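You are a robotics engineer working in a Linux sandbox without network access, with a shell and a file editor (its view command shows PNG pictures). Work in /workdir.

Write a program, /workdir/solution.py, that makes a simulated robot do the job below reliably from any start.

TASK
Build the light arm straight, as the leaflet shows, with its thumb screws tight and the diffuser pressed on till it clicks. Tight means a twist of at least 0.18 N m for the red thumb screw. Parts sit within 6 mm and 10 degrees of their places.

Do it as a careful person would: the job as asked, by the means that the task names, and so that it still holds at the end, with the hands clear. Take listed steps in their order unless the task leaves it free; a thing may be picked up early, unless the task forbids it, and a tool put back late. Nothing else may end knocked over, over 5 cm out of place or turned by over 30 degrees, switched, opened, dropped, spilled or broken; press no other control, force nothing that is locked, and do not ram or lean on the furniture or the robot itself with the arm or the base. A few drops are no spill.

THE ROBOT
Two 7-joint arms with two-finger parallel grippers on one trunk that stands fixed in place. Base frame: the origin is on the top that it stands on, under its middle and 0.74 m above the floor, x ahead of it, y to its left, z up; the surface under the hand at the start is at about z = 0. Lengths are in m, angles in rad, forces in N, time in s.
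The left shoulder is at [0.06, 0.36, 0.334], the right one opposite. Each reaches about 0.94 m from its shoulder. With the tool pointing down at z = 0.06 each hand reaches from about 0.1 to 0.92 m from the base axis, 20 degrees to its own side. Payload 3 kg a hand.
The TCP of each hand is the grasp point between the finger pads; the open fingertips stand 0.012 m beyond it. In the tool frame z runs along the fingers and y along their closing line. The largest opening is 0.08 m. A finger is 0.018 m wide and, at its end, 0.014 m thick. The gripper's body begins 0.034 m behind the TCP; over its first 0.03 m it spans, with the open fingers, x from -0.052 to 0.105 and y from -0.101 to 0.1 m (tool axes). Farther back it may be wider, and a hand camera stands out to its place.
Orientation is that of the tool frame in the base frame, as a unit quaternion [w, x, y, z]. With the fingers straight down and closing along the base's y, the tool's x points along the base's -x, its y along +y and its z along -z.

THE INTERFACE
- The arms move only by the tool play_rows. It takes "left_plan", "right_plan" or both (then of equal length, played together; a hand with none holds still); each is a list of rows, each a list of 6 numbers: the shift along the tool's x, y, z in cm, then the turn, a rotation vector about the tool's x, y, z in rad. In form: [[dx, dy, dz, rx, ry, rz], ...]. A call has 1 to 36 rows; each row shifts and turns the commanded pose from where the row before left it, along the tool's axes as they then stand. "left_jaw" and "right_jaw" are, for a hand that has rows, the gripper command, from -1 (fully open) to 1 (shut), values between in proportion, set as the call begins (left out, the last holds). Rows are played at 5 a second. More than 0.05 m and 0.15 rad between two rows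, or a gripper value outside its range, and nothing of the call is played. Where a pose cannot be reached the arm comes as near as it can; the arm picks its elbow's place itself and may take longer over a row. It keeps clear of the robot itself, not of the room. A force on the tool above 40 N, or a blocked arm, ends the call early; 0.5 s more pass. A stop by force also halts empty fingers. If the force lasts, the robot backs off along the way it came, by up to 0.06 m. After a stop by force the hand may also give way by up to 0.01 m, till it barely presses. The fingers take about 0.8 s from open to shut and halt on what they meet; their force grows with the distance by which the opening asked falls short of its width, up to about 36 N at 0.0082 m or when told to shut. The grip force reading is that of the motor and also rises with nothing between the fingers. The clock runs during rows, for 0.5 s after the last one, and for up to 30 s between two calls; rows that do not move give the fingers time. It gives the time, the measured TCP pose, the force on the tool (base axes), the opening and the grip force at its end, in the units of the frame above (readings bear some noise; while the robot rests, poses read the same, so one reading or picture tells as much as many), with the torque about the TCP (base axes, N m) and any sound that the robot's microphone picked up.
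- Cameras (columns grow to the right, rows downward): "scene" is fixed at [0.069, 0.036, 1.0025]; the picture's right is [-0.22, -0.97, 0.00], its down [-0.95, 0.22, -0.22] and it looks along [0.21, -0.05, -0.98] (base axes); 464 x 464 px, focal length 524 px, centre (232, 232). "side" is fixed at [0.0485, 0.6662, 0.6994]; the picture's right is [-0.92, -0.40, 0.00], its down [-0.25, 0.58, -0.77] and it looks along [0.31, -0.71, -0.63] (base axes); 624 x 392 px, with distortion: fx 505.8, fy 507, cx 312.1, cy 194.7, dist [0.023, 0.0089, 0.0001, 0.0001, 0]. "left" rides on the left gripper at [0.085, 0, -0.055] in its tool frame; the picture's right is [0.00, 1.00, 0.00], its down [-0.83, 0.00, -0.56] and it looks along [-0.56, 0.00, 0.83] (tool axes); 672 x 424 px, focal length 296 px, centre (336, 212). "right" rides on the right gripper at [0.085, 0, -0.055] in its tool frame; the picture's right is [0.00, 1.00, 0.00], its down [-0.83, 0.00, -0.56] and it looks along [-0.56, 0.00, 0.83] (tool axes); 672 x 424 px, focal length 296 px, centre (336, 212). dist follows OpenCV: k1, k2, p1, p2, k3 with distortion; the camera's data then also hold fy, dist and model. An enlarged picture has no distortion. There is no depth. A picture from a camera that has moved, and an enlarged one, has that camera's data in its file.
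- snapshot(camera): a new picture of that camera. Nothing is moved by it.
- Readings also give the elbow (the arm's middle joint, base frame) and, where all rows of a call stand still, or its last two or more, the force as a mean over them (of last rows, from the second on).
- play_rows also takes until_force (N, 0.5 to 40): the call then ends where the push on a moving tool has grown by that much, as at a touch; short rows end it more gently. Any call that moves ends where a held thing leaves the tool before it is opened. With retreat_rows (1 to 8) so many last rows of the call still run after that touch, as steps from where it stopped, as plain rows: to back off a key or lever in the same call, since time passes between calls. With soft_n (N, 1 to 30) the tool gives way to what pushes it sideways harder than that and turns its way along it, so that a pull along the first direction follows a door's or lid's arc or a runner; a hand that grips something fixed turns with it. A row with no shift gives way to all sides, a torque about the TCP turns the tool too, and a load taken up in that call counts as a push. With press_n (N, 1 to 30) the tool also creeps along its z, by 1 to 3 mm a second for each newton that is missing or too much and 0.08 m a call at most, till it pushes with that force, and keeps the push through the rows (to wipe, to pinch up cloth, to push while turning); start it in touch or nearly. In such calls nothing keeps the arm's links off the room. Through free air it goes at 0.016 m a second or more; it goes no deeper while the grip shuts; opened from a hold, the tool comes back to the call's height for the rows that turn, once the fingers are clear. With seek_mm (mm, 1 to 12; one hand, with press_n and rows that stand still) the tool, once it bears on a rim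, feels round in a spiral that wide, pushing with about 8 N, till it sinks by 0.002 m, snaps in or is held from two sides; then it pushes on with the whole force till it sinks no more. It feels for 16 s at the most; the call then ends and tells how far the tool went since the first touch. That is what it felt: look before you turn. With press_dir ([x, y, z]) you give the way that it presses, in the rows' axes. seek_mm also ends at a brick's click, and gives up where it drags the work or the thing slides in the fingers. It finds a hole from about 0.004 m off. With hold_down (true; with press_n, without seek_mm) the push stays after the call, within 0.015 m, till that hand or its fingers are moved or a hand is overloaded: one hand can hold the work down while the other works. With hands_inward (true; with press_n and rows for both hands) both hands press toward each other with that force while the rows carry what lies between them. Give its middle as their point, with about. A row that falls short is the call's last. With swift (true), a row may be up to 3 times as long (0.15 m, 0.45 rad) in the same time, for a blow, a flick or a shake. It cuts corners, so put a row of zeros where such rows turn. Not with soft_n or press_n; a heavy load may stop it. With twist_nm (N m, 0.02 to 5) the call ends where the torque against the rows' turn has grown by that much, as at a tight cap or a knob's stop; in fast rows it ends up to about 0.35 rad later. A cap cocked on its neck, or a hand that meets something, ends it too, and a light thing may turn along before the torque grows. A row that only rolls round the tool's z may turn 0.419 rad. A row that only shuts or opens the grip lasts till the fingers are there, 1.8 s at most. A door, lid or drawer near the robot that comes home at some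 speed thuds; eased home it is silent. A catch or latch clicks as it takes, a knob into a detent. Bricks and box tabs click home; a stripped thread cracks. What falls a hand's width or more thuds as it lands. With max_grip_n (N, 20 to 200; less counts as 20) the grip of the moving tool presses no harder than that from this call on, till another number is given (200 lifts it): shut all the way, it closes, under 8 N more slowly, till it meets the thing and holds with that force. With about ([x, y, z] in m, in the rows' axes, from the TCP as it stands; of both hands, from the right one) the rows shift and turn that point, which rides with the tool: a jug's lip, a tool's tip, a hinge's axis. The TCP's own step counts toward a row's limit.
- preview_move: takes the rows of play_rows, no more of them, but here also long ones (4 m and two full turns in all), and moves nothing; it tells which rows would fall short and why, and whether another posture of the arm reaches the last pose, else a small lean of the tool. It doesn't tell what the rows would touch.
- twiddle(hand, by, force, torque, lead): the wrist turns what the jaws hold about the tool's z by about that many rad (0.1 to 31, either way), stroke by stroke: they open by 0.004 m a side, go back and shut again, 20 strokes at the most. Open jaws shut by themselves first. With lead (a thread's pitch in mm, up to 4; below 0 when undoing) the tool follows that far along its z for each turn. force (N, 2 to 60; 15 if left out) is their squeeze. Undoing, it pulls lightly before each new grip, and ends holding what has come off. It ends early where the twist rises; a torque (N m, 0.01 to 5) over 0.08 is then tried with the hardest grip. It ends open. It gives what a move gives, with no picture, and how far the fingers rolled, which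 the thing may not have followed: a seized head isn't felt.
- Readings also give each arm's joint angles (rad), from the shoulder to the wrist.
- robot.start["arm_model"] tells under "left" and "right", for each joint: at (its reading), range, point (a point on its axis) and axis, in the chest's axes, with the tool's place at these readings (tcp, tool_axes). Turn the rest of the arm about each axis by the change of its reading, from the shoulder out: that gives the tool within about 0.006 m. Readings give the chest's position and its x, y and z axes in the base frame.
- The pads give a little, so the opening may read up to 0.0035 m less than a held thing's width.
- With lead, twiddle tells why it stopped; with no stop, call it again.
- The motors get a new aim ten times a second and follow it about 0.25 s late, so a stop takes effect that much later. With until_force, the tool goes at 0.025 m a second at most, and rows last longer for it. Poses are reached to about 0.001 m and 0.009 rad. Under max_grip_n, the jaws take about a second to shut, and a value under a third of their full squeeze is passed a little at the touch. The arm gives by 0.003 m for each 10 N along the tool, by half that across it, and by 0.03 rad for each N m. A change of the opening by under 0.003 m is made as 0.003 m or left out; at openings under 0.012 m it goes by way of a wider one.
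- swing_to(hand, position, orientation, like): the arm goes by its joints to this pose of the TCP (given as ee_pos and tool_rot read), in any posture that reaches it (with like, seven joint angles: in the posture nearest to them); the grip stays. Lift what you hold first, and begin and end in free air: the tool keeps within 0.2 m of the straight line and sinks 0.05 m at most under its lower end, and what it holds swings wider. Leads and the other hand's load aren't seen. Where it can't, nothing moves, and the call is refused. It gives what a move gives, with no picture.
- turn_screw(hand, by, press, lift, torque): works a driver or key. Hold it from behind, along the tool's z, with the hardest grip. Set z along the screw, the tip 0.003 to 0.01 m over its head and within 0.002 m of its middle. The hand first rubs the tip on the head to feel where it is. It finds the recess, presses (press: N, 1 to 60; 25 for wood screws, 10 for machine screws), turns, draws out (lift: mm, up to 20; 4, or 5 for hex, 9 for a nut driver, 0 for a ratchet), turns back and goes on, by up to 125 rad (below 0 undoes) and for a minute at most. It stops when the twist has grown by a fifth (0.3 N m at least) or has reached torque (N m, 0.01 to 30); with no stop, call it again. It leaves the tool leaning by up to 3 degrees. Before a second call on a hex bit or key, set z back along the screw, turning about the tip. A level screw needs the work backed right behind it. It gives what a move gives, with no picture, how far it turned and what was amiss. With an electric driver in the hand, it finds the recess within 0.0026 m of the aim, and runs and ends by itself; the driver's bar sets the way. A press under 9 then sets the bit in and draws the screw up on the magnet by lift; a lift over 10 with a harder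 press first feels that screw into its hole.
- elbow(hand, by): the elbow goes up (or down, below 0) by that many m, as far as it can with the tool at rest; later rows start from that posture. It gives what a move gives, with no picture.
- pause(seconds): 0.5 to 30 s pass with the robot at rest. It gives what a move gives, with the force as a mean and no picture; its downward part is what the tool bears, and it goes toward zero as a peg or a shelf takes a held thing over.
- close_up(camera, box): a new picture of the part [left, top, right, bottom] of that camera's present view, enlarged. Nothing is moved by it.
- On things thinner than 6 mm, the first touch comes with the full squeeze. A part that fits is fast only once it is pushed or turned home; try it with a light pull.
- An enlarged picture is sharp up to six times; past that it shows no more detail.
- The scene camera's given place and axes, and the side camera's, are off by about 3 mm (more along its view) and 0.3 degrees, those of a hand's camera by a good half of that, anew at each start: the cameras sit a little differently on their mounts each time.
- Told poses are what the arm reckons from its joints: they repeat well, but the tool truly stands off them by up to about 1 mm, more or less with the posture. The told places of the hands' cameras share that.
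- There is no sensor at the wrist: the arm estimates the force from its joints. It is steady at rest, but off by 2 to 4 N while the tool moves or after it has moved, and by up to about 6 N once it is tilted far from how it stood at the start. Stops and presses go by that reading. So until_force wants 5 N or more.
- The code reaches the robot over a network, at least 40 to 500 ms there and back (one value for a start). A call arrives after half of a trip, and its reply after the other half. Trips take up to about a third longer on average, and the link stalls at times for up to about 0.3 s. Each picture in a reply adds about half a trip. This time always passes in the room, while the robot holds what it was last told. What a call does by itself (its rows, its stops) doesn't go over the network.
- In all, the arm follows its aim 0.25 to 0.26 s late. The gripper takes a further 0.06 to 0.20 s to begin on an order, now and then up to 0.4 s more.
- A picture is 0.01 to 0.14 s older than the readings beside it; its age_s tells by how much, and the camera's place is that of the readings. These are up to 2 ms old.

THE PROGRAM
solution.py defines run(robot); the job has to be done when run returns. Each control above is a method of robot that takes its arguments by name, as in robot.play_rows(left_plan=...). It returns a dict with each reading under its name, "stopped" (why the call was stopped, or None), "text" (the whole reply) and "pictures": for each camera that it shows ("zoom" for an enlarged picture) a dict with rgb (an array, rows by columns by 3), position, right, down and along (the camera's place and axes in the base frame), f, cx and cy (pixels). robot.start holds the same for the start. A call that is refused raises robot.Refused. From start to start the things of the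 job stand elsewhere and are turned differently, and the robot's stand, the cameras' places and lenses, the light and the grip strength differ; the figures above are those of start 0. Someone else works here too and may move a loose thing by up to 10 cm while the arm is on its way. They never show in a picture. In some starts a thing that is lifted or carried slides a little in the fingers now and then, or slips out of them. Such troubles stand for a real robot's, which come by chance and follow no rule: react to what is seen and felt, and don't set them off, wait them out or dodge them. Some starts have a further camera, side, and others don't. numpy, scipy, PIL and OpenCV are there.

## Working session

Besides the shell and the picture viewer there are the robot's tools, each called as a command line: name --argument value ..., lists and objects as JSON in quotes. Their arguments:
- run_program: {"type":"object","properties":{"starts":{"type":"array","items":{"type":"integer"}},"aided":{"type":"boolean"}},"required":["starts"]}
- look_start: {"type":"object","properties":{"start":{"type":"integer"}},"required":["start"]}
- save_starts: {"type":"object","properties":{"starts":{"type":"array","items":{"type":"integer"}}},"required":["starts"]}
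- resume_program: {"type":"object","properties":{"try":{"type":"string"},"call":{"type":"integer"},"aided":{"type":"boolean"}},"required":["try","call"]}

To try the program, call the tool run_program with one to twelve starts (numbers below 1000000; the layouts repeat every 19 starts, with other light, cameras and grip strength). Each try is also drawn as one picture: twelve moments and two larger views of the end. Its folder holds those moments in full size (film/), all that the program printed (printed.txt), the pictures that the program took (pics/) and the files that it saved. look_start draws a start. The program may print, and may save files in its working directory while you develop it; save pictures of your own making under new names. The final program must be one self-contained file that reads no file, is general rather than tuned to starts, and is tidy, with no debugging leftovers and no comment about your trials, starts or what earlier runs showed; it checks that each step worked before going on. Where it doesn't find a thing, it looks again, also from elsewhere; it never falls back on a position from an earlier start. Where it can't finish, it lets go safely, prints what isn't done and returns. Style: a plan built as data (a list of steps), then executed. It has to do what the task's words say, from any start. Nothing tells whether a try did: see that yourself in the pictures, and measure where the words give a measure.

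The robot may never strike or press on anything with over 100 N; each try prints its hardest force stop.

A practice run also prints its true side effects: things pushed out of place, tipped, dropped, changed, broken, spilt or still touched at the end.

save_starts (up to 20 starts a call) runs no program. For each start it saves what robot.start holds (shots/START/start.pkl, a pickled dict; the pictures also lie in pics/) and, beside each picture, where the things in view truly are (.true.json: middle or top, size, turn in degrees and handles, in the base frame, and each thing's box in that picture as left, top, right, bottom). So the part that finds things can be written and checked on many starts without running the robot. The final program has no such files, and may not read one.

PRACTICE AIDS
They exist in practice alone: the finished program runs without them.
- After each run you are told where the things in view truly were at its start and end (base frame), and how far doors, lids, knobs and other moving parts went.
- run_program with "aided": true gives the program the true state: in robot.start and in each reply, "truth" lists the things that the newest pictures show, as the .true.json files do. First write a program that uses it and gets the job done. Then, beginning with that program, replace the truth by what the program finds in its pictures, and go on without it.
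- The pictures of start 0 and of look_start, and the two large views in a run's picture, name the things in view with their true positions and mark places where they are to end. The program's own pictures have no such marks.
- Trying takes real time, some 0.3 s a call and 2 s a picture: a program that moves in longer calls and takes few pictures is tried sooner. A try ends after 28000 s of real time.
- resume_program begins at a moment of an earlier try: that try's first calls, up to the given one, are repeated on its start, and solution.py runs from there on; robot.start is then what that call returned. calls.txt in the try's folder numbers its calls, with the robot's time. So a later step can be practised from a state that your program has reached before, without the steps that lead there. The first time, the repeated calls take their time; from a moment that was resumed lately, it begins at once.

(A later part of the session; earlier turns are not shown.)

run_program --starts '[105,111,113,114,115,116,117,118,119,120]'

```text
start 105: the program ran to its end; ended at 1936 s after 870 calls; force stops 0; side effects: none; picture: runs/032_start105/film.png
truly, at the start (base frame, m): long blue arm middle [0.135, 0.186, 0.009], turned 113.0 degrees; short gold arm middle [0.3, 0.049, 0.017], turned 165.0 degrees; video lamp middle [0.215, -0.233, 0.015], turned 57.0 degrees; red thumb screw middle [0.496, 0.031, 0.023], turned 0.0 degrees; red thumb screw middle [0.364, 0.001, 0.031], turned -95.0 degrees; red thumb screw middle [0.226, -0.117, 0.014], turned -125.0 degrees; white diffuser middle [0.38, -0.21, 0.016], turned 175.0 degrees; light arm leaflet middle [0.611, -0.014, 0.133], turned -95.0 degrees; hand grip middle [0.365, 0.146, 0.019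], turned -90.0 degrees; screw holder middle [0.433, -0.05, 0.019], turned -90.0 degrees
truly, at the end (base frame, m): long blue arm middle [0.363, 0.052, 0.017], turned -90.0 degrees; short gold arm middle [0.363, -0.014, 0.017], turned -89.0 degrees; video lamp middle [0.363, -0.067, 0.018], turned -90.0 degrees; red thumb screw middle [0.363, -0.04, 0.031], turned 59.0 degrees; red thumb screw middle [0.363, 0.093, 0.031], turned -72.0 degrees; red thumb screw middle [0.363, 0.012, 0.031], turned 19.0 degrees; white diffuser middle [0.363, -0.079, 0.03], turned 169.0 degrees; hand grip middle [0.363, 0.145, 0.019], turned -90.0 degrees
Done: find the board and the hand grip
Trying to slide the long blue arm into the grip: the red thumb screw slipped out of the left hand
Trying to slide the long blue arm into the grip: the long blue arm slipped out of the right hand
Trying to slide the long blue arm into the grip: the long blue arm does not sit right in its joint
NOT DRAWN OUT long blue arm
Trying to slide the long blue arm into the grip: the long blue arm is caught
Trying to slide the long blue arm into the grip: the left hand did not get hold of the long blue arm
Done: slide the long blue arm into the grip
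Done: stand the first thumb screw in its joint
Done: tighten the first thumb screw
Trying to slide the short gold arm into the blue one: the short gold arm slipped out of the right hand
Trying to slide the short gold arm into the blue one: the short gold arm does not sit right in its joint
Done: slide the short gold arm into the blue one
Done: stand the second thumb screw in its joint
Done: tighten the second thumb screw
Trying to slide the lamp into the gold arm: the video lamp does not sit right in its joint
Done: slide the lamp into the gold arm
Done: stand the third thumb screw in its joint
Done: tighten the third thumb screw
Done: set the diffuser on the lamp
Done: press the diffuser on till it clicks

start 111: the program ran to its end; ended at 1530 s after 775 calls; force stops 0; side effects: none; picture: runs/032_start111/film.png
truly, at the start (base frame, m): long blue arm middle [0.212, 0.147, 0.017], turned -81.0 degrees; short gold arm middle [0.236, 0.035, 0.017], turned 26.0 degrees; video lamp middle [0.234, -0.079, 0.018], turned 47.0 degrees; red thumb screw middle [0.352, 0.137, 0.021], turned 91.0 degrees; red thumb screw middle [0.432, 0.068, 0.013], turned 33.0 degrees; red thumb screw middle [0.141, -0.238, 0.012], turned -58.0 degrees; white diffuser middle [0.136, -0.066, 0.008], turned -50.0 degrees; light arm leaflet middle [0.557, 0.12, 0.133], turned -88.0 degrees; screw holder middle [0.383, 0.0, 0.019], turned -90.0 degrees; hand grip middle [0.315, 0.196, 0.019], turned -90.0 degrees; light arm board middle [0.295, 0.08, 0.008], turned -90.0 degrees
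truly, at the end (base frame, m): long blue arm middle [0.316, 0.103, 0.017], turned -90.0 degrees; short gold arm middle [0.315, 0.037, 0.017], turned -91.0 degrees; video lamp middle [0.315, -0.017, 0.018], turned -91.0 degrees; red thumb screw middle [0.316, 0.063, 0.031], turned 33.0 degrees; red thumb screw middle [0.316, 0.143, 0.031], turned -122.0 degrees; red thumb screw middle [0.315, 0.011, 0.031], turned 20.0 degrees; white diffuser middle [0.315, -0.029, 0.03], turned 71.0 degrees; light arm leaflet middle [0.557, 0.12, 0.133], turned -88.0 degrees; hand grip middle [0.316, 0.196, 0.019], turned -90.0 degrees
Done: find the board and the hand grip
Trying to slide the long blue arm into the grip: the long blue arm does not sit right in its joint
Done: slide the long blue arm into the grip
Done: stand the first thumb screw in its joint
Done: tighten the first thumb screw
Trying to slide the short gold arm into the blue one: the short gold arm does not sit right in its joint
Done: slide the short gold arm into the blue one
Done: stand the second thumb screw in its joint
Done: tighten the second thumb screw
Trying to slide the lamp into the gold arm: the video lamp does not sit right in its joint
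Trying to slide the lamp into the gold arm: the video lamp does not sit right in its joint
Done: slide the lamp into the gold arm
Done: stand the third thumb screw in its joint
Done: tighten the third thumb screw
Done: set the diffuser on the lamp
Done: press the diffuser on till it clicks

start 113: the program ran to its end; ended at 1797 s after 855 calls; force stops 0; side effects: none; picture: runs/032_start113/film.png
truly, at the start (base frame, m): long blue arm middle [0.189, 0.22, 0.017], turned 34.0 degrees; short gold arm middle [0.288, 0.047, 0.017], turned 100.0 degrees; video lamp middle [0.17, 0.125, 0.018], turned -36.0 degrees; red thumb screw middle [0.406, 0.192, 0.013], turned 81.0 degrees; red thumb screw middle [0.433, 0.146, 0.012], turned -15.0 degrees; red thumb screw middle [0.345, -0.248, 0.013], turned 47.0 degrees; white diffuser middle [0.162, -0.157, 0.013], turned -109.0 degrees; light arm leaflet middle [0.557, 0.077, 0.133], turned -90.0 degrees; screw holder middle [0.383, 0.0, 0.019], turned -90.0 degrees; light arm board middle [0.295, 0.08, 0.008], turned -90.0 degrees; hand grip middle [0.315, 0.196, 0.019], turned -90.0 degrees
truly, at the end (base frame, m): long blue arm middle [0.314, 0.101, 0.017], turned -90.0 degrees; short gold arm middle [0.314, 0.035, 0.017], turned -89.0 degrees; video lamp middle [0.314, -0.018, 0.018], turned -90.0 degrees; red thumb screw middle [0.314, 0.142, 0.031], turned 15.0 degrees; red thumb screw middle [0.314, 0.061, 0.031], turned -88.0 degrees; red thumb screw middle [0.314, 0.009, 0.031], turned 5.0 degrees; white diffuser middle [0.314, -0.031, 0.03], turned -172.0 degrees; light arm leaflet middle [0.557, 0.077, 0.133], turned -90.0 degrees; hand grip middle [0.314, 0.194,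 0.019], turned -90.0 degrees
Done: find the board and the hand grip
Trying to slide the long blue arm into the grip: the right arm finds no way there
Trying to slide the long blue arm into the grip: the right arm finds no way there
Trying to slide the long blue arm into the grip: the right arm finds no way there
Trying to slide the long blue arm into the grip: the long blue arm does not sit right in its joint
Done: slide the long blue arm into the grip
Done: stand the first thumb screw in its joint
Done: tighten the first thumb screw
Trying to slide the short gold arm into the blue one: the short gold arm does not sit right in its joint
NOT DRAWN OUT short gold arm
Trying to slide the short gold arm into the blue one: the short gold arm is caught
Done: slide the short gold arm into the blue one
Done: stand the second thumb screw in its joint
Done: tighten the second thumb screw
Trying to slide the lamp into the gold arm: the video lamp does not sit right in its joint
Done: slide the lamp into the gold arm
Done: stand the third thumb screw in its joint
Done: tighten the third thumb screw
Done: set the diffuser on the lamp
Done: press the diffuser on till it clicks

start 114: the program ran to its end; ended at 1443 s after 732 calls; force stops 0; side effects: none; picture: runs/032_start114/film.png
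truly, at the start (base frame, m): long blue arm middle [0.274, 0.22, 0.017], turned -30.0 degrees; short gold arm middle [0.283, -0.009, 0.017], turned 68.0 degrees; video lamp middle [0.238, 0.126, 0.018], turned 36.0 degrees; red thumb screw middle [0.42, 0.087, 0.021], turned 48.0 degrees; red thumb screw middle [0.509, -0.037, 0.013], turned -15.0 degrees; red thumb screw middle [0.263, -0.123, 0.021], turned -157.0 degrees; white diffuser middle [0.301, -0.199, 0.016], turned -71.0 degrees; light arm leaflet middle [0.628, 0.018, 0.133], turned -90.0 degrees; screw holder middle [0.433, -0.05, 0.019], turned -90.0 degrees; light arm board middle [0.345, 0.03, 0.008], turned -90.0 degrees; hand grip middle [0.365, 0.146, 0.019], turned -90.0 degrees
truly, at the end (base frame, m): long blue arm middle [0.365, 0.054, 0.017], turned -90.0 degrees; short gold arm middle [0.365, -0.012, 0.017], turned -90.0 degrees; video lamp middle [0.365, -0.065, 0.018], turned -90.0 degrees; red thumb screw middle [0.365, 0.094, 0.031], turned -135.0 degrees; red thumb screw middle [0.365, -0.038, 0.031], turned -3.0 degrees; red thumb screw middle [0.365, 0.014, 0.031], turned 111.0 degrees; white diffuser middle [0.365, -0.078, 0.03], turned -41.0 degrees; hand grip middle [0.365, 0.146, 0.019], turned -90.0 degrees
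Done: find the board and the hand grip
Trying to slide the long blue arm into the grip: the long blue arm does not sit right in its joint
Done: slide the long blue arm into the grip
Done: stand the first thumb screw in its joint
Done: tighten the first thumb screw
Trying to slide the short gold arm into the blue one: the short gold arm does not sit right in its joint
Done: slide the short gold arm into the blue one
Done: stand the second thumb screw in its joint
Done: tighten the second thumb screw
Trying to slide the lamp into the gold arm: the video lamp does not sit right in its joint
Done: slide the lamp into the gold arm
Done: stand the third thumb screw in its joint
Done: tighten the third thumb screw
Done: set the diffuser on the lamp
Done: press the diffuser on till it clicks

start 115: the program ran to its end; ended at 1494 s after 784 calls; force stops 0; side effects: none; picture: runs/032_start115/film.png
truly, at the start (base frame, m): long blue arm middle [0.265, 0.077, 0.017], turned 138.0 degrees; short gold arm middle [0.283, -0.073, 0.017], turned 160.0 degrees; video lamp middle [0.459, -0.192, 0.018], turned 106.0 degrees; red thumb screw middle [0.455, 0.036, 0.013], turned 83.0 degrees; red thumb screw middle [0.39, -0.049, 0.02], turned -22.0 degrees; red thumb screw middle [0.447, -0.3, 0.009], turned -4.0 degrees; white diffuser middle [0.345, -0.136, 0.016], turned 102.0 degrees; light arm leaflet middle [0.616, 0.059, 0.133], turned -86.0 degrees; screw holder middle [0.433, -0.05, 0.019], turned -90.0 degrees; hand grip middle [0.365, 0.146, 0.019], turned -90.0 degrees; light arm board middle [0.345, 0.03, 0.008], turned -90.0 degrees
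truly, at the end (base frame, m): long blue arm middle [0.366, 0.052, 0.017], turned -90.0 degrees; short gold arm middle [0.366, -0.014, 0.017], turned -91.0 degrees; video lamp middle [0.366, -0.067, 0.018], turned -90.0 degrees; red thumb screw middle [0.366, 0.012, 0.031], turned -120.0 degrees; red thumb screw middle [0.366, 0.092, 0.031], turned 62.0 degrees; red thumb screw middle [0.366, -0.04, 0.031], turned -108.0 degrees; white diffuser middle [0.366, -0.079, 0.03], turned -65.0 degrees; light arm leaflet middle [0.616, 0.059, 0.133], turned -86.0 degrees; hand grip middle [0.366, 0.144, 0.019], turned -90.0 degrees
Done: find the board and the hand grip
Trying to slide the long blue arm into the grip: the long blue arm does not sit right in its joint
Trying to slide the long blue arm into the grip: the long blue arm does not sit right in its joint
Done: slide the long blue arm into the grip
Done: stand the first thumb screw in its joint
Done: tighten the first thumb screw
Trying to slide the short gold arm into the blue one: the short gold arm does not sit right in its joint
Done: slide the short gold arm into the blue one
Done: stand the second thumb screw in its joint
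Done: tighten the second thumb screw
Trying to slide the lamp into the gold arm: the video lamp does not sit right in its joint
Done: slide the lamp into the gold arm
Done: stand the third thumb screw in its joint
Done: tighten the third thumb screw
Done: set the diffuser on the lamp
Done: press the diffuser on till it clicks

start 116: the program ran to its end; ended at 1674 s after 860 calls; force stops 0; side effects: none; picture: runs/032_start116/film.png
truly, at the start (base frame, m): long blue arm middle [0.232, 0.262, 0.017], turned -108.0 degrees; short gold arm middle [0.38, -0.012, 0.017], turned -98.0 degrees; video lamp middle [0.261, -0.218, 0.018], turned -13.0 degrees; red thumb screw middle [0.418, 0.086, 0.021], turned -146.0 degrees; red thumb screw middle [0.414, 0.154, 0.021], turned 46.0 degrees; red thumb screw middle [0.469, -0.237, 0.013], turned -21.0 degrees; white diffuser middle [0.344, -0.239, 0.016], turned -165.0 degrees; light arm leaflet middle [0.578, 0.018, 0.133], turned -90.0 degrees; screw holder middle [0.433, -0.05, 0.019], turned -90.0 degrees; hand grip middle [0.365, 0.146, 0.019], turned -90.0 degrees; light arm board middle [0.345, 0.03, 0.008], turned -90.0 degrees
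truly, at the end (base frame, m): long blue arm middle [0.363, 0.052, 0.017], turned -90.0 degrees; short gold arm middle [0.363, -0.014, 0.017], turned -90.0 degrees; video lamp middle [0.363, -0.067, 0.018], turned -90.0 degrees; red thumb screw middle [0.364, 0.092, 0.031], turned -87.0 degrees; red thumb screw middle [0.363, 0.012, 0.031], turned -88.0 degrees; red thumb screw middle [0.363, -0.04, 0.031], turned 64.0 degrees; white diffuser middle [0.363, -0.079, 0.03], turned -136.0 degrees; hand grip middle [0.364, 0.145, 0.019], turned -90.0 degrees
Done: find the board and the hand grip
Trying to slide the long blue arm into the grip: the right arm finds no way there
Trying to slide the long blue arm into the grip: the right arm finds no way there
Trying to slide the long blue arm into the grip: the long blue arm does not sit right in its joint
Done: slide the long blue arm into the grip
Done: stand the first thumb screw in its joint
Done: tighten the first thumb screw
Trying to slide the short gold arm into the blue one: the left hand did not get hold of the short gold arm
Trying to slide the short gold arm into the blue one: the short gold arm does not sit right in its joint
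NOT DRAWN OUT short gold arm
Trying to slide the short gold arm into the blue one: the short gold arm is caught
Done: slide the short gold arm into the blue one
Done: stand the second thumb screw in its joint
Done: tighten the second thumb screw
Trying to slide the lamp into the gold arm: the video lamp does not sit right in its joint
Done: slide the lamp into the gold arm
Done: stand the third thumb screw in its joint
Done: tighten the third thumb screw
Done: set the diffuser on the lamp
Done: press the diffuser on till it clicks

start 117: the program ran to its end; ended at 1599 s after 711 calls; force stops 0; side effects: none; picture: runs/032_start117/film.png
truly, at the start (base frame, m): long blue arm middle [0.274, 0.31, 0.017], turned -143.0 degrees; short gold arm middle [0.333, -0.006, 0.017], turned 177.0 degrees; video lamp middle [0.224, -0.115, 0.018], turned 26.0 degrees; red thumb screw middle [0.38, 0.05, 0.021], turned -174.0 degrees; red thumb screw middle [0.449, 0.119, 0.017], turned -8.0 degrees; red thumb screw middle [0.335, -0.139, 0.017], turned 97.0 degrees; white diffuser middle [0.228, 0.082, 0.016], turned -127.0 degrees; light arm leaflet middle [0.613, 0.111, 0.133], turned -88.0 degrees; screw holder middle [0.433, 0.0, 0.019], turned -90.0 degrees; light arm board middle [0.345, 0.08, 0.008], turned -90.0 degrees; hand grip middle [0.365, 0.196, 0.019], turned -90.0 degrees
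truly, at the end (base frame, m): long blue arm middle [0.365, 0.104, 0.017], turned -90.0 degrees; short gold arm middle [0.365, 0.038, 0.017], turned -90.0 degrees; video lamp middle [0.365, -0.016, 0.018], turned -90.0 degrees; red thumb screw middle [0.365, 0.012, 0.031], turned -164.0 degrees; red thumb screw middle [0.365, 0.144, 0.031], turned 88.0 degrees; red thumb screw middle [0.365, 0.064, 0.031], turned -12.0 degrees; white diffuser middle [0.365, -0.028, 0.03], turned -128.0 degrees; light arm leaflet middle [0.613, 0.111, 0.133], turned -88.0 degrees; hand grip middle [0.365, 0.196, 0.019], turned -90.0 degrees
Done: find the board and the hand grip
Trying to slide the long blue arm into the grip: the long blue arm does not sit right in its joint
Done: slide the long blue arm into the grip
Done: stand the first thumb screw in its joint
Done: tighten the first thumb screw
Trying to slide the short gold arm into the blue one: the short gold arm does not sit right in its joint
Done: slide the short gold arm into the blue one
Done: stand the second thumb screw in its joint
Done: tighten the second thumb screw
Trying to slide the lamp into the gold arm: the video lamp does not sit right in its joint
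NOT DRAWN OUT video lamp
Trying to slide the lamp into the gold arm: the video lamp is caught
Done: slide the lamp into the gold arm
Trying to stand the third thumb screw in its joint: the left hand did not get hold of the red thumb screw
Done: stand the third thumb screw in its joint
Done: tighten the third thumb screw
Done: set the diffuser on the lamp
Done: press the diffuser on till it clicks

start 118: the program ran to its end; ended at 1907 s after 922 calls; force stops 0; side effects: none; picture: runs/032_start118/film.png
truly, at the start (base frame, m): long blue arm middle [0.269, 0.044, 0.017], turned 7.0 degrees; short gold arm middle [0.324, -0.071, 0.017], turned -15.0 degrees; video lamp middle [0.337, -0.226, 0.018], turned 140.0 degrees; red thumb screw middle [0.444, -0.068, 0.021], turned 47.0 degrees; red thumb screw middle [0.413, 0.048, 0.017], turned 107.0 degrees; red thumb screw middle [0.455, -0.32, 0.013], turned 88.0 degrees; white diffuser middle [0.24, -0.337, 0.014], turned 73.0 degrees; light arm leaflet middle [0.6, -0.042, 0.133], turned -93.0 degrees; screw holder middle [0.433, -0.15, 0.019], turned -90.0 degrees; hand grip middle [0.365, 0.046, 0.019], turned -90.0 degrees; light arm board middle [0.345, -0.07, 0.008], turned -90.0 degrees
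truly, at the end (base frame, m): long blue arm middle [0.364, -0.046, 0.017], turned -90.0 degrees; short gold arm middle [0.363, -0.111, 0.017], turned -91.0 degrees; video lamp middle [0.363, -0.164, 0.018], turned -91.0 degrees; red thumb screw middle [0.364, -0.006, 0.031], turned -152.0 degrees; red thumb screw middle [0.364, -0.086, 0.031], turned -118.0 degrees; red thumb screw middle [0.363, -0.137, 0.031], turned -148.0 degrees; white diffuser middle [0.363, -0.177, 0.03], turned 74.0 degrees; screw holder middle [0.433, -0.149, 0.019], turned -90.0 degrees; light arm leaflet middle [0.6, -0.042, 0.133], turned -93.0 degrees
Done: find the board and the hand grip
Trying to slide the long blue arm into the grip: the long blue arm does not sit right in its joint
NOT DRAWN OUT long blue arm
Trying to slide the long blue arm into the grip: the long blue arm is caught
Done: slide the long blue arm into the grip
Done: stand the first thumb screw in its joint
Done: tighten the first thumb screw
Trying to slide the short gold arm into the blue one: the short gold arm does not sit right in its joint
Trying to slide the short gold arm into the blue one: the short gold arm does not sit right in its joint
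Done: slide the short gold arm into the blue one
Done: stand the second thumb screw in its joint
Done: tighten the second thumb screw
Trying to slide the lamp into the gold arm: the video lamp does not sit right in its joint
Done: slide the lamp into the gold arm
Done: stand the third thumb screw in its joint
Done: tighten the third thumb screw
Done: set the diffuser on the lamp
Done: press the diffuser on till it clicks

start 119: the program ran to its end; ended at 1752 s after 854 calls; force stops 0; side effects: none; picture: runs/032_start119/film.png
truly, at the start (base frame, m): long blue arm middle [0.217, 0.139, 0.015], turned 28.0 degrees; short gold arm middle [0.309, -0.012, 0.017], turned 124.0 degrees; video lamp middle [0.371, -0.129, 0.018], turned -80.0 degrees; red thumb screw middle [0.403, 0.091, 0.021], turned -107.0 degrees; red thumb screw middle [0.427, 0.03, 0.017], turned 12.0 degrees; red thumb screw middle [0.321, -0.162, 0.021], turned -82.0 degrees; white diffuser middle [0.502, -0.309, 0.008], turned 6.0 degrees; light arm leaflet middle [0.606, -0.022, 0.133], turned -87.0 degrees; screw holder middle [0.433, -0.1, 0.019], turned -90.0 degrees; hand grip middle [0.365, 0.096, 0.019], turned -90.0 degrees; light arm board middle [0.345, -0.02, 0.008], turned -90.0 degrees
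truly, at the end (base frame, m): long blue arm middle [0.365, 0.003, 0.017], turned -89.0 degrees; short gold arm middle [0.366, -0.063, 0.017], turned -90.0 degrees; video lamp middle [0.366, -0.116, 0.018], turned -91.0 degrees; red thumb screw middle [0.366, -0.037, 0.031], turned 4.0 degrees; red thumb screw middle [0.366, -0.089, 0.031], turned -146.0 degrees; red thumb screw middle [0.365, 0.043, 0.031], turned -29.0 degrees; white diffuser middle [0.365, -0.129, 0.03], turned 127.0 degrees; screw holder middle [0.437, -0.099, 0.019], turned -87.0 degrees
Done: find the board and the hand grip
Trying to slide the long blue arm into the grip: the long blue arm does not sit right in its joint
Done: slide the long blue arm into the grip
Trying to stand the first thumb screw in its joint: the red thumb screw slipped out of the left hand
Done: stand the first thumb screw in its joint
Done: tighten the first thumb screw
Trying to slide the short gold arm into the blue one: the short gold arm slipped out of the left hand
Trying to slide the short gold arm into the blue one: the short gold arm does not sit right in its joint
Trying to slide the short gold arm into the blue one: the short gold arm does not sit right in its joint
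Done: slide the short gold arm into the blue one
Trying to stand the second thumb screw in its joint: the red thumb screw slipped out of the right hand
Done: stand the second thumb screw in its joint
Done: tighten the second thumb screw
Trying to slide the lamp into the gold arm: the video lamp does not sit right in its joint
NOT DRAWN OUT video lamp
Trying to slide the lamp into the gold arm: the video lamp is caught
Done: slide the lamp into the gold arm
Done: stand the third thumb screw in its joint
Done: tighten the third thumb screw
Done: set the diffuser on the lamp
Done: press the diffuser on till it clicks

start 120: the program ran to its end; ended at 1636 s after 739 calls; force stops 0; side effects: none; picture: runs/032_start120/film.png
truly, at the start (base frame, m): long blue arm middle [0.283, 0.209, 0.017], turned 105.0 degrees; short gold arm middle [0.309, -0.013, 0.017], turned -66.0 degrees; video lamp middle [0.447, -0.159, 0.018], turned 136.0 degrees; red thumb screw middle [0.486, 0.022, 0.012], turned -153.0 degrees; red thumb screw middle [0.404, 0.11, 0.017], turned 149.0 degrees; red thumb screw middle [0.358, -0.18, 0.021], turned 108.0 degrees; white diffuser middle [0.308, -0.201, 0.014], turned -107.0 degrees; light arm leaflet middle [0.616, 0.062, 0.133], turned -88.0 degrees; hand grip middle [0.365, 0.196, 0.019], turned -90.0 degrees; screw holder middle [0.433, 0.0, 0.019], turned -90.0 degrees; light arm board middle [0.345, 0.08, 0.008], turned -90.0 degrees
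truly, at the end (base frame, m): long blue arm middle [0.365, 0.102, 0.017], turned -90.0 degrees; short gold arm middle [0.365, 0.036, 0.017], turned -91.0 degrees; video lamp middle [0.364, -0.017, 0.018], turned -91.0 degrees; red thumb screw middle [0.364, 0.01, 0.031], turned -105.0 degrees; red thumb screw middle [0.365, 0.142, 0.031], turned 85.0 degrees; red thumb screw middle [0.365, 0.062, 0.031], turned 51.0 degrees; white diffuser middle [0.363, -0.029, 0.03], turned 104.0 degrees; hand grip middle [0.365, 0.195, 0.019], turned -90.0 degrees; light arm leaflet middle [0.616, 0.062, 0.133], turned -88.0 degrees
Done: find the board and the hand grip
Trying to slide the long blue arm into the grip: the right hand did not get hold of the long blue arm
Trying to slide the long blue arm into the grip: the long blue arm does not sit right in its joint
Done: slide the long blue arm into the grip
Done: stand the first thumb screw in its joint
Done: tighten the first thumb screw
Trying to slide the short gold arm into the blue one: the short gold arm does not sit right in its joint
Done: slide the short gold arm into the blue one
Done: stand the second thumb screw in its joint
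Done: tighten the second thumb screw
Trying to slide the lamp into the gold arm: the video lamp does not sit right in its joint
Done: slide the lamp into the gold arm
Done: stand the third thumb screw in its joint
Done: tighten the third thumb screw
Done: set the diffuser on the lamp
Done: press the diffuser on till it clicks
```

```bash
cd /workdir; grep -h ">>" runs/032_*/log.txt | sed 's/[0-9.]\+/N/g' | cut -c1-170 | sort | uniq -c | sort -rn | head -20; grep -c "REFUSED" runs/032_*/log.txt | tr '\n' ' '; echo; for s in 105 113 117; do echo == $s; grep -v "pause\|head pan\|identify\|MEETING\|>> stopped" runs/032_start$s/log.txt | cut -c1-200 | grep -A8 "NOT DRAWN"; done; grep -n "heard" runs/032_start119/log.txt | head -20
```

```text
     90          >> strokes: N
     90          >> fingers rolled: N
     34          >> stopped in row N (left hand): the force on the tool changed by as much as was asked; the commanded pose now lies on the row's line, as far along as the tool g
     30          >> stopped: the twist at the wrist rose to the torque asked for
     23          >> stopped in row N (right hand): the force on the tool changed by as much as was asked; the commanded pose now lies on the row's line, as far along as the tool 
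     10          >> heard: snap
runs/032_start105/log.txt:1 runs/032_start111/log.txt:0 runs/032_start113/log.txt:0 runs/032_start114/log.txt:2 runs/032_start115/log.txt:0 runs/032_start116/log.txt:0 runs/032_start117/log.txt:0 runs/032_start118/log.txt:25 runs/032_start119/log.txt:2 runs/032_start120/log.txt:1 
== 105
===== NOT DRAWN OUT long blue arm
   300.4 play_rows left {'left_plan': 8, 'until_force': 8} -> [354.   53.2  23.1] F[0.6, -0.4, -0.2] w 0.0155 gf 35  (1.8s)
         stopped: stopped in row 1 (left hand): the force on the tool changed by as much as was asked; the commanded pose now lies on the row's line, as far along as the tool got
   301.8 play_rows left {'left_plan': 1, 'until_force': 8} -> [354.   53.1  23.5] F[0.2, -1.2, 0.3] w 0.0155 gf 35  (2.3s)
         stopped: stopped in row 1 (left hand): the force on the tool changed by as much as was asked; the commanded pose now lies on the row's line, as far along as the tool got
   303.6 play_rows left {'left_plan': 1, 'left_jaw': 0.4375} -> [354.   53.2  23.5] F[0.3, -1.1, 0.5] w 0.0223 gf 0  (1.7s)
   306.1 play_rows left {'left_plan': 8} -> [354.1  53.6 114.5] F[0.8, -1.4, -1.1] w 0.0223 gf 0  (1.7s)
===== Trying to slide the long blue arm into the grip: the long blue arm is caught
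SURVEY
== 113
===== NOT DRAWN OUT short gold arm
   857.2 play_rows right {'right_plan': 8, 'until_force': 8} -> [306.2  34.6  23.3] F[1.0, 0.7, 0.6] w 0.0154 gf 34  (3.2s)
         stopped: stopped in row 1 (right hand): the force on the tool changed by as much as was asked; the commanded pose now lies on the row's line, as far along as the tool got
   858.5 play_rows right {'right_plan': 1, 'until_force': 8} -> [306.   34.2  23.4] F[0.6, 0.8, 0.5] w 0.0154 gf 34  (2.5s)
         stopped: stopped in row 1 (right hand): the force on the tool changed by as much as was asked; the commanded pose now lies on the row's line, as far along as the tool got
   859.6 play_rows right {'right_plan': 1, 'right_jaw': 0.2649999999999999} -> [306.   34.1  23.4] F[0.6, 0.7, 0.5] w 0.0293 gf 0  (1.4s)
   861.9 play_rows right {'right_plan': 8} -> [306.1  34.8 115. ] F[1.0, 0.5, -0.7] w 0.0293 gf 0  (1.6s)
===== Trying to slide the short gold arm into the blue one: the short gold arm is caught
SURVEY
== 117
===== NOT DRAWN OUT video lamp
  1130.6 play_rows left {'left_plan': 8, 'until_force': 8} -> [377.4 -25.3  22.6] F[0.9, 1.2, -0.7] w 0.0448 gf 36  (3.5s)
         stopped: stopped in row 1 (left hand): the force on the tool changed by as much as was asked; the commanded pose now lies on the row's line, as far along as the tool got
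  1132.0 play_rows left {'left_plan': 1, 'until_force': 8} -> [377.1 -25.3  22.7] F[1.1, 1.6, -1.3] w 0.0446 gf 37  (4.1s)
         stopped: stopped in row 1 (left hand): the force on the tool changed by as much as was asked; the commanded pose now lies on the row's line, as far along as the tool got
  1133.2 play_rows left {'left_plan': 1, 'left_jaw': -0.5} -> [377.  -25.2  22.6] F[1.4, 0.9, -1.1] w 0.0597 gf 0  (2.4s)
  1135.6 play_rows left {'left_plan': 8} -> [377.2 -25.2 114.8] F[0.7, 1.8, -0.6] w 0.0597 gf 0  (1.9s)
===== Trying to slide the lamp into the gold arm: the video lamp is caught
SURVEY
1275:         >> heard: snap
```

```bash
cd /workdir && grep -v "pause\|head pan\|identify\|MEETING\|>> stopped" runs/032_start118/log.txt | cut -c1-330 | grep -B2 -A1 "REFUSED" | cut -c1-300 | head -50; echo; grep -v "pause\|head pan\|identify\|MEETING\|>> stopped" runs/032_start119/log.txt | cut -c1-200 | grep "stopped\|PICKING\|ASIDE\|=====\|SURVEYED" | head -70
```

```text
HELD True red thumb screw share 0.96 (1) [338.45   6.09 229.31] yaw -25.41 up [ 0.412 -0.097  0.906] moved [ 0.48  0.27 -0.05] 0.4deg hold [-0.95  0.39  1.14] axis [-0.17   0.    -0.986] [0.1s cpu]
FETCHED left tool [364.5 -82.9  60.1] z [-0.04 -0.17 -0.99] y [ 0.97 -0.23  0.  ] lean 10 open 38 cost 0.34 | grasp [-1.2 -0.1  1. ] z [ 0.17 -0.04 -0.99] w 24.5 [15.3s cpu]
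   REFUSED swing_to {'hand': 'left', 'position': array([ 0.365, -0.083,  0.115]), 'orientation': [0.05299899634642202, 0.7804094589178096, 0.6194526547838606, -0.06656268698836539], 'like': array([ 0.562,  0.329,  0.377,  2.347,  0.034,  0.379, -0.917])} it found no way there; nothing moved
  1006.5 swing_to left {} -> [386.2 -42.6 186.6] F[1.1, 0.8, 2.6] w 0.0240 gf 27 q[ 0.68  0.07  0.15  2.53 -0.68  0.18  0.26] (3.5s)
--
INSPECT white diffuser [ 239.26 -332.55   12.15] yaw -0.05 up [0.147 0.239 0.96 ]
  1802.9 swing_to left {} -> [546.4  21.6 316.4] F[0.6, 0.4, 0.7] w 0.0381 gf 0 q[ 0.38  0.1   0.23  2.02 -0.03  0.92 -0.33] (2.1s)
   REFUSED swing_to {'hand': 'left', 'position': array([ 0.258, -0.3  ,  0.12 ]), 'orientation': [0.0, 0.8660254037844387, 0.4999999999999997, 0.0], 'like': array([ 1.045,  0.703,  0.275,  1.631, -0.238,  0.84 , -0.677])} it found no way there; nothing moved
  1804.6 swing_to left {} -> [ 443.2 -167.5  228.1] F[1.0, 0.4, 1.4] w 0.0381 gf 0 q[ 0.7   0.4   0.27  1.82 -0.15  0.88 -0.49] (1.2s)
   REFUSED swing_to {'hand': 'left', 'position': array([ 0.258, -0.3  ,  0.12 ]), 'orientation': [0.0, 0.8660254037844387, 0.4999999999999997, 0.0], 'like': array([ 1.045,  0.703,  0.275,  1.631, -0.238,  0.84 , -0.677])} it found no way there; nothing moved
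  1806.1 swing_to left {} -> [ 359.5 -244.4  176.3] F[1.5, 1.1, 0.5] w 0.0381 gf 0 q[ 0.87  0.56  0.28  1.72 -0.2   0.86 -0.58] (1.0s)
   REFUSED swing_to {'hand': 'left', 'position': array([ 0.258, -0.3  ,  0.12 ]), 'orientation': [0.0, 0.8660254037844387, 0.4999999999999997, 0.0], 'like': array([ 1.045,  0.703,  0.275,  1.631, -0.238,  0.84 , -0.677])} it found no way there; nothing moved
  1808.3 swing_to left {} -> [ 311.8 -274.7  148.4] F[1.6, 0.8, 0.8] w 0.0381 gf 0 q[ 0.92  0.64  0.31  1.67 -0.24  0.86 -0.61] (1.4s)
   REFUSED swing_to {'hand': 'left', 'position': array([ 0.258, -0.3  ,  0.12 ]), 'orientation': [0.0, 0.8660254037844387, 0.4999999999999997, 0.0], 'like': array([ 1.045,  0.703,  0.275,  1.631, -0.238,  0.84 , -0.677])} it found no way there; nothing moved
  1809.9 swing_to left {} -> [ 280.9 -261.   141.4] F[1.7, -0.8, 1.2] w 0.0381 gf 0 q[ 1.04  0.66  0.22  1.6  -0.16  1.07 -0.78] (1.1s)
   REFUSED swing_to {'hand': 'left', 'position': array([ 0.258, -0.3  ,  0.12 ]), 'orientation': [0.0, 0.8660254037844387, 0.4999999999999997, 0.0], 'like': array([ 1.045,  0.703,  0.275,  1.631, -0.238,  0.84 , -0.677])} it found no way there; nothing moved
  1811.3 swing_to left {} -> [ 271.2 -280.3  130.2] F[1.7, -0.7, 1.4] w 0.0381 gf 0 q[ 1.06  0.67  0.22  1.62 -0.18  0.95 -0.74] (0.9s)
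   REFUSED swing_to {'hand': 'left', 'position': array([ 0.258, -0.3  ,  0.12 ]), 'orientation': [0.0, 0.8660254037844387, 0.4999999999999997, 0.0], 'like': array([ 1.045,  0.703,  0.275,  1.631, -0.238,  0.84 , -0.677])} it found no way there; nothing moved
  1812.7 swing_to left {} -> [ 264.4 -289.9  124.8] F[1.6, -0.6, 1.0] w 0.0381 gf 0 q[ 1.05  0.69  0.26  1.63 -0.22  0.89 -0.7 ] (0.8s)
   REFUSED swing_to {'hand': 'left', 'position': array([ 0.258, -0.3  ,  0.12 ]), 'orientation': [0.0, 0.8660254037844387, 0.4999999999999997, 0.0], 'like': array([ 1.045,  0.703,  0.275,  1.631, -0.238,  0.84 , -0.677])} it found no way there; nothing moved
   REFUSED swing_to {'hand': 'left', 'position': array([ 0.261, -0.295,  0.122]), 'orientation': [-0.009550143009778826, 0.8664484892323351, 0.49916132290749976, 0.0037126794544950974], 'like': array([ 1.049,  0.696,  0.265,  1.629, -0.226,  0.867, -0.691])} it found no way there; nothing moved
  1814.8 swing_to left {} -> [ 280.5 -293.9  142.8] F[1.1, -2.3, -0.5] w 0.0381 gf 0 q[ 1.05  0.59  0.22  1.82 -0.51  0.57 -0.96] (1.2s)
   REFUSED swing_to {'hand': 'left', 'position': array([ 0.258, -0.3  ,  0.12 ]), 'orientation': [0.0, 0.8660254037844387, 0.4999999999999997, 0.0], 'like': array([ 1.045,  0.703,  0.275,  1.631, -0.238,  0.84 , -0.677])} it found no way there; nothing moved
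  1816.3 swing_to left {} -> [ 273.7 -297.3  130.7] F[2.7, -0.4, 0.8] w 0.0381 gf 0 q[ 1.06  0.65  0.24  1.72 -0.37  0.7  -0.82] (0.9s)
   REFUSED swing_to {'hand': 'left', 'position': array([ 0.258, -0.3  ,  0.12 ]), 'orientation': [0.0, 0.8660254037844387, 0.4999999999999997, 0.0], 'like': array([ 1.045,  0.703,  0.275,  1.631, -0.238,  0.84 , -0.677])} it found no way there; nothing moved
  1817.6 swing_to left {} -> [ 267.5 -298.8  124.7] F[1.4, -0.4, 0.7] w 0.0381 gf 0 q[ 1.05  0.68  0.25  1.67 -0.3   0.78 -0.75] (0.8s)
   REFUSED swing_to {'hand': 'left', 'position': array([ 0.258, -0.3  ,  0.12 ]), 'orientation': [0.0, 0.8660254037844387, 0.4999999999999997, 0.0], 'like': array([ 1.045,  0.703,  0.275,  1.631, -0.238,  0.84 , -0.677])} it found no way there; nothing moved
   REFUSED swing_to {'hand': 'left', 'position': array([ 0.263, -0.299,  0.122]), 'orientation': [0.01533099865664593, 0.8801349430042869, 0.4743518023228044, 0.01085404146563663], 'like': array([ 1.05 ,  0.689,  0.264,  1.653, -0.269,  0.808, -0.715])} it found no way there; nothing moved
  1820.3 swing_to left {} -> [ 395.  -224.2  210.9] F[1.5, 0.1, 0.6] w 0.0381 gf 0 q[ 0.89  0.46  0.2   1.79 -0.26  0.8  -0.74] (1.3s)
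  1823.5 swing_to left {} -> [540.7 389.6 349.7] F[-0.5, -0.5, 0.7] w 0.0381 gf 0 q[ 0.03 -0.21 -0.09  2.26 -0.02  1.09 -0.04] (2.2s)
  1825.9 swing_to left {} -> [521.2  50.2 276.8] F[0.8, -0.7, 0.8] w 0.0381 gf 0 q[ 0.37  0.15  0.27  2.01 -0.19  1.11 -0.17] (1.7s)
   REFUSED swing_to {'hand': 'left', 'position': array([ 0.258, -0.3  ,  0.12 ]), 'orientation': [0.0, 0.8660254037844387, 0.4999999999999997, 0.0], 'like': array([ 1.045,  0.703,  0.275,  1.631, -0.238,  0.84 , -0.677])} it found no way there; nothing moved
  1827.8 swing_to left {} -> [ 432.6 -148.1  207.6] F[1.7, -0.5, 0.1] w 0.0381 gf 0 q[ 0.7   0.42  0.28  1.83 -0.23  0.98 -0.42] (1.1s)
   REFUSED swing_to {'hand': 'left', 'position': array([ 0.258, -0.3  ,  0.12 ]), 'orientation': [0.0, 0.8660254037844387, 0.4999999999999997, 0.0], 'like': array([ 1.045,  0.703,  0.275,  1.631, -0.238,  0.84 , -0.677])} it found no way there; nothing moved
  1829.4 swing_to left {} -> [ 354.4 -231.9  165.5] F[0.7, -0.8, 0.5] w 0.0381 gf 0 q[ 0.86  0.56  0.29  1.73 -0.24  0.92 -0.54] (1.0s)
   REFUSED swing_to {'hand': 'left', 'position': array([ 0.258, -0.3  ,  0.12 ]), 'orientation': [0.0, 0.8660254037844387, 0.4999999999999997, 0.0], 'like': array([ 1.045,  0.703,  0.275,  1.631, -0.238,  0.84 , -0.677])} it found no way there; nothing moved
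  1830.9 swing_to left {} -> [ 308.3 -268.   143.4] F[1.5, -1.2, 0.0] w 0.0381 gf 0 q[ 0.94  0.64  0.3   1.68 -0.25  0.88 -0.61] (0.9s)
   REFUSED swing_to {'hand': 'left', 'position': array([ 0.258, -0.3  ,  0.12 ]), 'orientation': [0.0, 0.8660254037844387, 0.4999999999999997, 0.0], 'like': array([ 1.045,  0.703,  0.275,  1.631, -0.238,  0.84 , -0.677])} it found no way there; nothing moved
  1833.2 swing_to left {} -> [ 395.8 -263.6  137.7] F[1.0, -0.6, 0.2] w 0.0381 gf 0 q[ 0.94  0.67  0.18  1.66 -0.29  0.72 -0.56] (1.4s)
   REFUSED swing_to {'hand': 'left', 'position': array([ 0.258, -0.3  ,  0.12 ]), 'orientation': [0.0, 0.8660254037844387, 0.4999999999999997, 0.0], 'like': array([ 1.045,  0.703,  0.275,  1.631, -0.238,  0.84 , -0.677])} it found no way there; nothing moved
  1834.6 swing_to left {} -> [ 327.5 -285.7  128.2] F[1.5, -0.8, 0.5] w 0.0381 gf 0 q[ 0.98  0.69  0.24  1.64 -0.28  0.78 -0.61] (0.9s)
   REFUSED swing_to {'hand': 'left', 'position': array([ 0.258, -0.3  ,  0.12 ]), 'orientation': [0.0, 0.8660254037844387, 0.4999999999999997, 0.0], 'like': array([ 1.045,  0.703,  0.275,  1.631, -0.238,  0.84 , -0.677])} it found no way there; nothing moved
  1836.0 swing_to left {} -> [ 292.9 -293.8  124. ] F[1.9, -1.1, 1.6] w 0.0381 gf 0 q[ 1.    0.7   0.28  1.63 -0.28  0.82 -0.63] (0.8s)
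   REFUSED swing_to {'hand': 'left', 'position': array([ 0.258, -0.3  ,  0.12 ]), 'orientation': [0.0, 0.8660254037844387, 0.4999999999999997, 0.0], 'like': array([ 1.045,  0.703,  0.275,  1.631, -0.238,  0.84 , -0.677])} it found no way there; nothing moved
  1837.2 swing_to left {} -> [ 274.7 -297.2  121.4] F[2.9, -0.7, 0.9] w 0.0381 gf 0 q[ 1.01  0.7   0.29  1.63 -0.27  0.83 -0.64] (0.8s)
   REFUSED swing_to {'hand': 'left', 'position': array([ 0.258, -0.3  ,  0.12 ]), 'orientation': [0.0, 0.8660254037844387, 0.4999999999999997, 0.0], 'like': array([ 1.045,  0.703,  0.275,  1.631, -0.238,  0.84 , -0.677])} it found no way there; nothing moved
  1839.1 swing_to left {} -> [ 401.6 -149.   212.3] F[0.2, -1.9, -1.2] w 0.0381 gf 0 q[ 1.13  0.41 -0.05  1.82 -0.42  1.11 -0.32] (1.2s)
   REFUSED swing_to {'hand': 'left', 'position': array([ 0.258, -0.3  ,  0.12 ]), 'orientation': [0.0, 0.8660254037844387, 0.4999999999999997, 0.0], 'like': array([ 1.045,  0.703,  0.275,  1.631, -0.238,  0.84 , -0.677])} it found no way there; nothing moved
  1840.8 swing_to left {} -> [ 334.3 -230.5  158.6] F[0.7, 0.3, 0.3] w 0.0381 gf 0 q[ 1.07  0.56  0.13  1.72 -0.35  0.98 -0.49] (0.9s)
   REFUSED swing_to {'hand': 'left', 'position': array([ 0.258, -0.3  ,  0.12 ]), 'orientation': [0.0, 0.8660254037844387, 0.4999999999999997, 0.0], 'like': array([ 1.045,  0.703,  0.275,  1.631, -0.238,  0.84 , -0.677])} it found no way there; nothing moved

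===== Done: find the board and the hand grip
SURVEYED thumb [427.  30.  16.]; thumb [402.  91.  23.]; thumb [ 321. -162.   23.]; blue [215. 140.  16.]; gold [310. -13.  17.]; lamp [ 370. -129.   18.]; diffuser [ 502. -311.    8.] [3.4s cpu]
PICKING long blue arm goal: right tool [216.6 138.3  23.4] z [ 0.21  0.01 -0.98] y [ 0.46 -0.88  0.09] lean 12 open 29 cost 0.73 | grasp [ 0.   0.  17.2] z [ 0.  0. -1.] w 15.4 [0.9s cpu]
===== Trying to slide the long blue arm into the grip: the long blue arm does not sit right in its joint
SURVEYED thumb [427.  30.  16.]; thumb [402.  91.  20.]; thumb [ 321. -162.   24.]; blue [376.   6.  17.]; gold [310. -13.  17.]; lamp [ 370. -129.   18.]; diffuser [ 502. -311.    8.] [2.7s cpu]
PICKING long blue arm goal: left tool [377.    4.7  22.8] z [ 0.  0. -1.] y [0.96 0.29 0.  ] lean 0 open 29 cost 1.07 | grasp [ 0.   0.  14.8] z [ 0.  0. -1.] w 15.4 [0.6s cpu]
         stopped: stopped in row 5 (left hand): the force on the tool changed by as much as was asked; the commanded pose now lies on the row's line, as far along as the tool got
===== Done: slide the long blue arm into the grip
SURVEYED thumb [427.  30.  17.]*; thumb [402.  92.  22.]; thumb [ 321. -162.   23.]; gold [310. -13.  17.]; lamp [ 370. -129.   18.]; diffuser [ 502. -311.    8.] [2.1s cpu]
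PICKING red thumb screw goal: left tool [ 325.9 -158.8   25.2] z [-0.15 -0.02 -0.99] y [-0.14  0.99 -0.  ] lean 9 open 24 cost 0.49 | grasp [  3.    2.5 -26.7] z [-0.76 -0.63  0.17] w 10.0 [1.5s cpu]
===== Trying to stand the first thumb screw in its joint: the red thumb screw slipped out of the left hand
SURVEYED thumb [ 311. -167.   32.]; thumb [427.  30.  16.]; thumb [402.  92.  22.]; gold [310. -13.  17.]; lamp [ 370. -129.   18.]; diffuser [ 502. -311.    8.] [1.8s cpu]
PICKING red thumb screw goal: left tool [ 313.9 -167.7   38.4] z [ 0.01 -0.   -1.  ] y [-0.42 -0.91  0.  ] lean 0 open 24 cost 0.44 | grasp [  0.   0. -30.] z [-0. -0.  1.] w 10.0 [5.7s cpu]
         stopped: stopped in row 5 (right hand): the force on the tool changed by as much as was asked; the commanded pose now lies on the row's line, as far along as the tool got
===== Done: stand the first thumb screw in its joint
         stopped: the twist at the wrist rose to the torque asked for
===== Done: tighten the first thumb screw
SURVEYED thumb [427.  30.  17.]; thumb [403.  89.  19.]; gold [310. -13.  17.]; lamp [ 370. -128.   19.]*; diffuser [ 502. -311.    8.] [1.9s cpu]
PICKING video lamp aside: left tool [ 371.8 -140.6   23. ] z [-0.  0. -1.] y [ 0.49  0.87 -0.  ] lean 0 open 60 cost 0.86 | grasp [ 0.   0.  14.3] z [ 0.  0. -1.] w 46.0 [0.8s cpu]
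ASIDE left tool [261.1 -99.6  21.8] z [-0.    0.01 -1.  ] y [ 1.    0.06 -0.  ] lean 0 open 59 cost 0.65 | grasp [ 0.5  0.5 13.6] z [-0. -0. -1.] w 45.3 [0.5s cpu]
PICKING short gold arm goal: left tool [309.5 -10.8  22.5] z [ 0.  0. -1.] y [-0.83 -0.56 -0.  ] lean 0 open 22 cost 1.56 | grasp [ 0.   0.  14.8] z [ 0.  0. -1.] w 15.4 [0.6s cpu]
===== Trying to slide the short gold arm into the blue one: the short gold arm slipped out of the left hand
SURVEYED thumb [427.  30.  17.]; thumb [403.  89.  19.]; gold [295. -23.  17.]; lamp [270. -92.  18.]; diffuser [ 502. -311.    8.] [2.1s cpu]
PICKING short gold arm goal: left tool [298.1 -29.3  22.7] z [-0.05  0.17 -0.98] y [-0.95 -0.3  -0.  ] lean 10 open 32 cost 0.97 | grasp [-9.2 -6.9  8.7] z [0.17 0.98 0.  ] w 17.5 [38.8s cpu]
ASIDE right tool [270.4 103.8  26.7] z [ 0.   -0.5  -0.87] y [-1. -0. -0.] lean 30 open 30 cost 1.07 | grasp [13.8 -0.4 18.7] z [-0.5  -0.   -0.87] w 15.5 [0.3s cpu]
PICKING short gold arm goal: right tool [268.7  90.7  22.4] z [-0. -0. -1.] y [ 1. -0. -0.] lean 0 open 29 cost 0.79 | grasp [ 0.   0.  14.8] z [ 0.  0. -1.] w 15.4 [0.5s cpu]
===== Trying to slide the short gold arm into the blue one: the short gold arm does not sit right in its joint
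SURVEYED thumb [427.  30.  17.]; thumb [403.  89.  19.]; gold [374. -62.  17.]; lamp [270. -92.  18.]; diffuser [ 502. -311.    8.] [1.7s cpu]
PICKING short gold arm goal: left tool [372.3 -56.   22.9] z [ 0.  0. -1.] y [0.96 0.29 0.  ] lean 0 open 29 cost 0.62 | grasp [-4.   0.  14.8] z [ 0.  0. -1.] w 15.4 [0.4s cpu]
===== Trying to slide the short gold arm into the blue one: the short gold arm does not sit right in its joint
SURVEYED thumb [427.  30.  17.]; thumb [403.  89.  19.]; gold [366. -63.  17.]; lamp [270. -92.  18.]; diffuser [ 502. -311.    8.] [1.7s cpu]
===== Done: slide the short gold arm into the blue one
SURVEYED thumb [427.  30.  16.]; thumb [402.  90.  22.]; lamp [270. -92.  18.]; diffuser [ 502. -311.    8.] [1.5s cpu]
PICKING red thumb screw goal: right tool [426.5  13.4  29. ] z [ 0.    0.02 -1.  ] y [-0.99  0.16  0.  ] lean 1 open 39 cost 0.35 | grasp [ 6.5 -0.7 -3.6] z [-0.93  0.1  -0.34] w 25.4 [5.0s cpu]
===== Trying to stand the second thumb screw in its joint: the red thumb screw slipped out of the right hand
SURVEYED thumb [403.  89.  19.]; thumb [430.  50.  23.]; lamp [270. -92.  18.]; diffuser [ 502. -311.    8.] [1.2s cpu]
PICKING red thumb screw goal: right tool [400.   92.4  28.1] z [ 0.19 -0.06 -0.98] y [-0.29 -0.96  0.  ] lean 12 open 17 cost 2.57 | grasp [  7.7  -1.6 -25.4] z [-0.96  0.2   0.17] w 10.0 [7.8s cpu]
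         stopped: stopped in row 5 (left hand): the force on the tool changed by as much as was asked; the commanded pose now lies on the row's line, as far along as the tool got
===== Done: stand the second thumb screw in its joint
         stopped: the twist at the wrist rose to the torque asked for
===== Done: tighten the second thumb screw
SURVEYED thumb [432.  53.  21.]*; lamp [270. -92.  18.]; diffuser [ 502. -311.    8.] [0.8s cpu]
PICKING video lamp goal: left tool [262.9 -98.8  22.9] z [ 0. -0. -1.] y [ 0.69 -0.72  0.  ] lean 0 open 60 cost 0.49 | grasp [ 0.   0.  14.3] z [ 0.  0. -1.] w 46.0 [0.8s cpu]
===== Trying to slide the lamp into the gold arm: the video lamp does not sit right in its joint
SURVEYED thumb [430.  50.  23.]; lamp [ 374. -115.   18.]; diffuser [ 502. -311.    8.] [0.9s cpu]
PICKING video lamp goal: left tool [ 379.  -124.8   25.1] z [ 0.  0. -1.] y [0.39 0.92 0.  ] lean 0 open 60 cost 1.05 | grasp [ 0.   0.  16.5] z [ 0.  0. -1.] w 46.0 [1.4s cpu]
===== NOT DRAWN OUT video lamp
         stopped: stopped in row 1 (left hand): the force on the tool changed by as much as was asked; the commanded pose now lies on the row's line, as far along as the tool got
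===== Trying to slide the lamp into the gold arm: the video lamp is caught
SURVEYED thumb [430.  51.  23.]; lamp [ 374. -116.   18.]; diffuser [ 502. -311.    8.] [1.2s cpu]
PICKING video lamp goal: right tool [ 378.5 -127.4   23.1] z [-0. -0. -1.] y [-0.34 -0.94  0.  ] lean 0 open 60 cost 0.97 | grasp [ 0.   0.  14.3] z [ 0.  0. -1.] w 46.0 [1.7s cpu]
===== Done: slide the lamp into the gold arm
SURVEYED thumb [430.  51.  22.]; diffuser [ 502. -311.    8.] [0.9s cpu]
PICKING red thumb screw goal: right tool [433.   53.3  28.4] z [-0.   -0.02 -1.  ] y [-0.99  0.15 -0.  ] lean 1 open 17 cost 1.57 | grasp [  6.7   4.4 -26. ] z [-0.84 -0.55 -0.  ] w 10.0 [8.3s cpu]
===== Done: stand the third thumb screw in its joint
         stopped: the twist at the wrist rose to the torque asked for
===== Done: tighten the third thumb screw
SURVEYED diffuser [ 502. -311.    8.] [0.5s cpu]
PICKING white diffuser goal: right tool [ 503.3 -309.9   13.5] z [ 0.  0. -1.] y [-0.05  1.    0.  ] lean 0 open 62 cost 0.81 | grasp [ 0.   0.  13.8] z [ 0.  0. -1.] w 48.0 [2.7s cpu]
         stopped: stopped in row 4 (right hand): the force on the tool changed by as much as was asked; the commanded pose now lies on the row's line, as far along as the tool got
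===== Done: set the diffuser on the lamp
         stopped: stopped in row 7 (left hand): the force on the tool changed by as much as was asked; the commanded pose now lies on the row's line, as far along as the tool got
===== Done: press the diffuser on till it clicks
```

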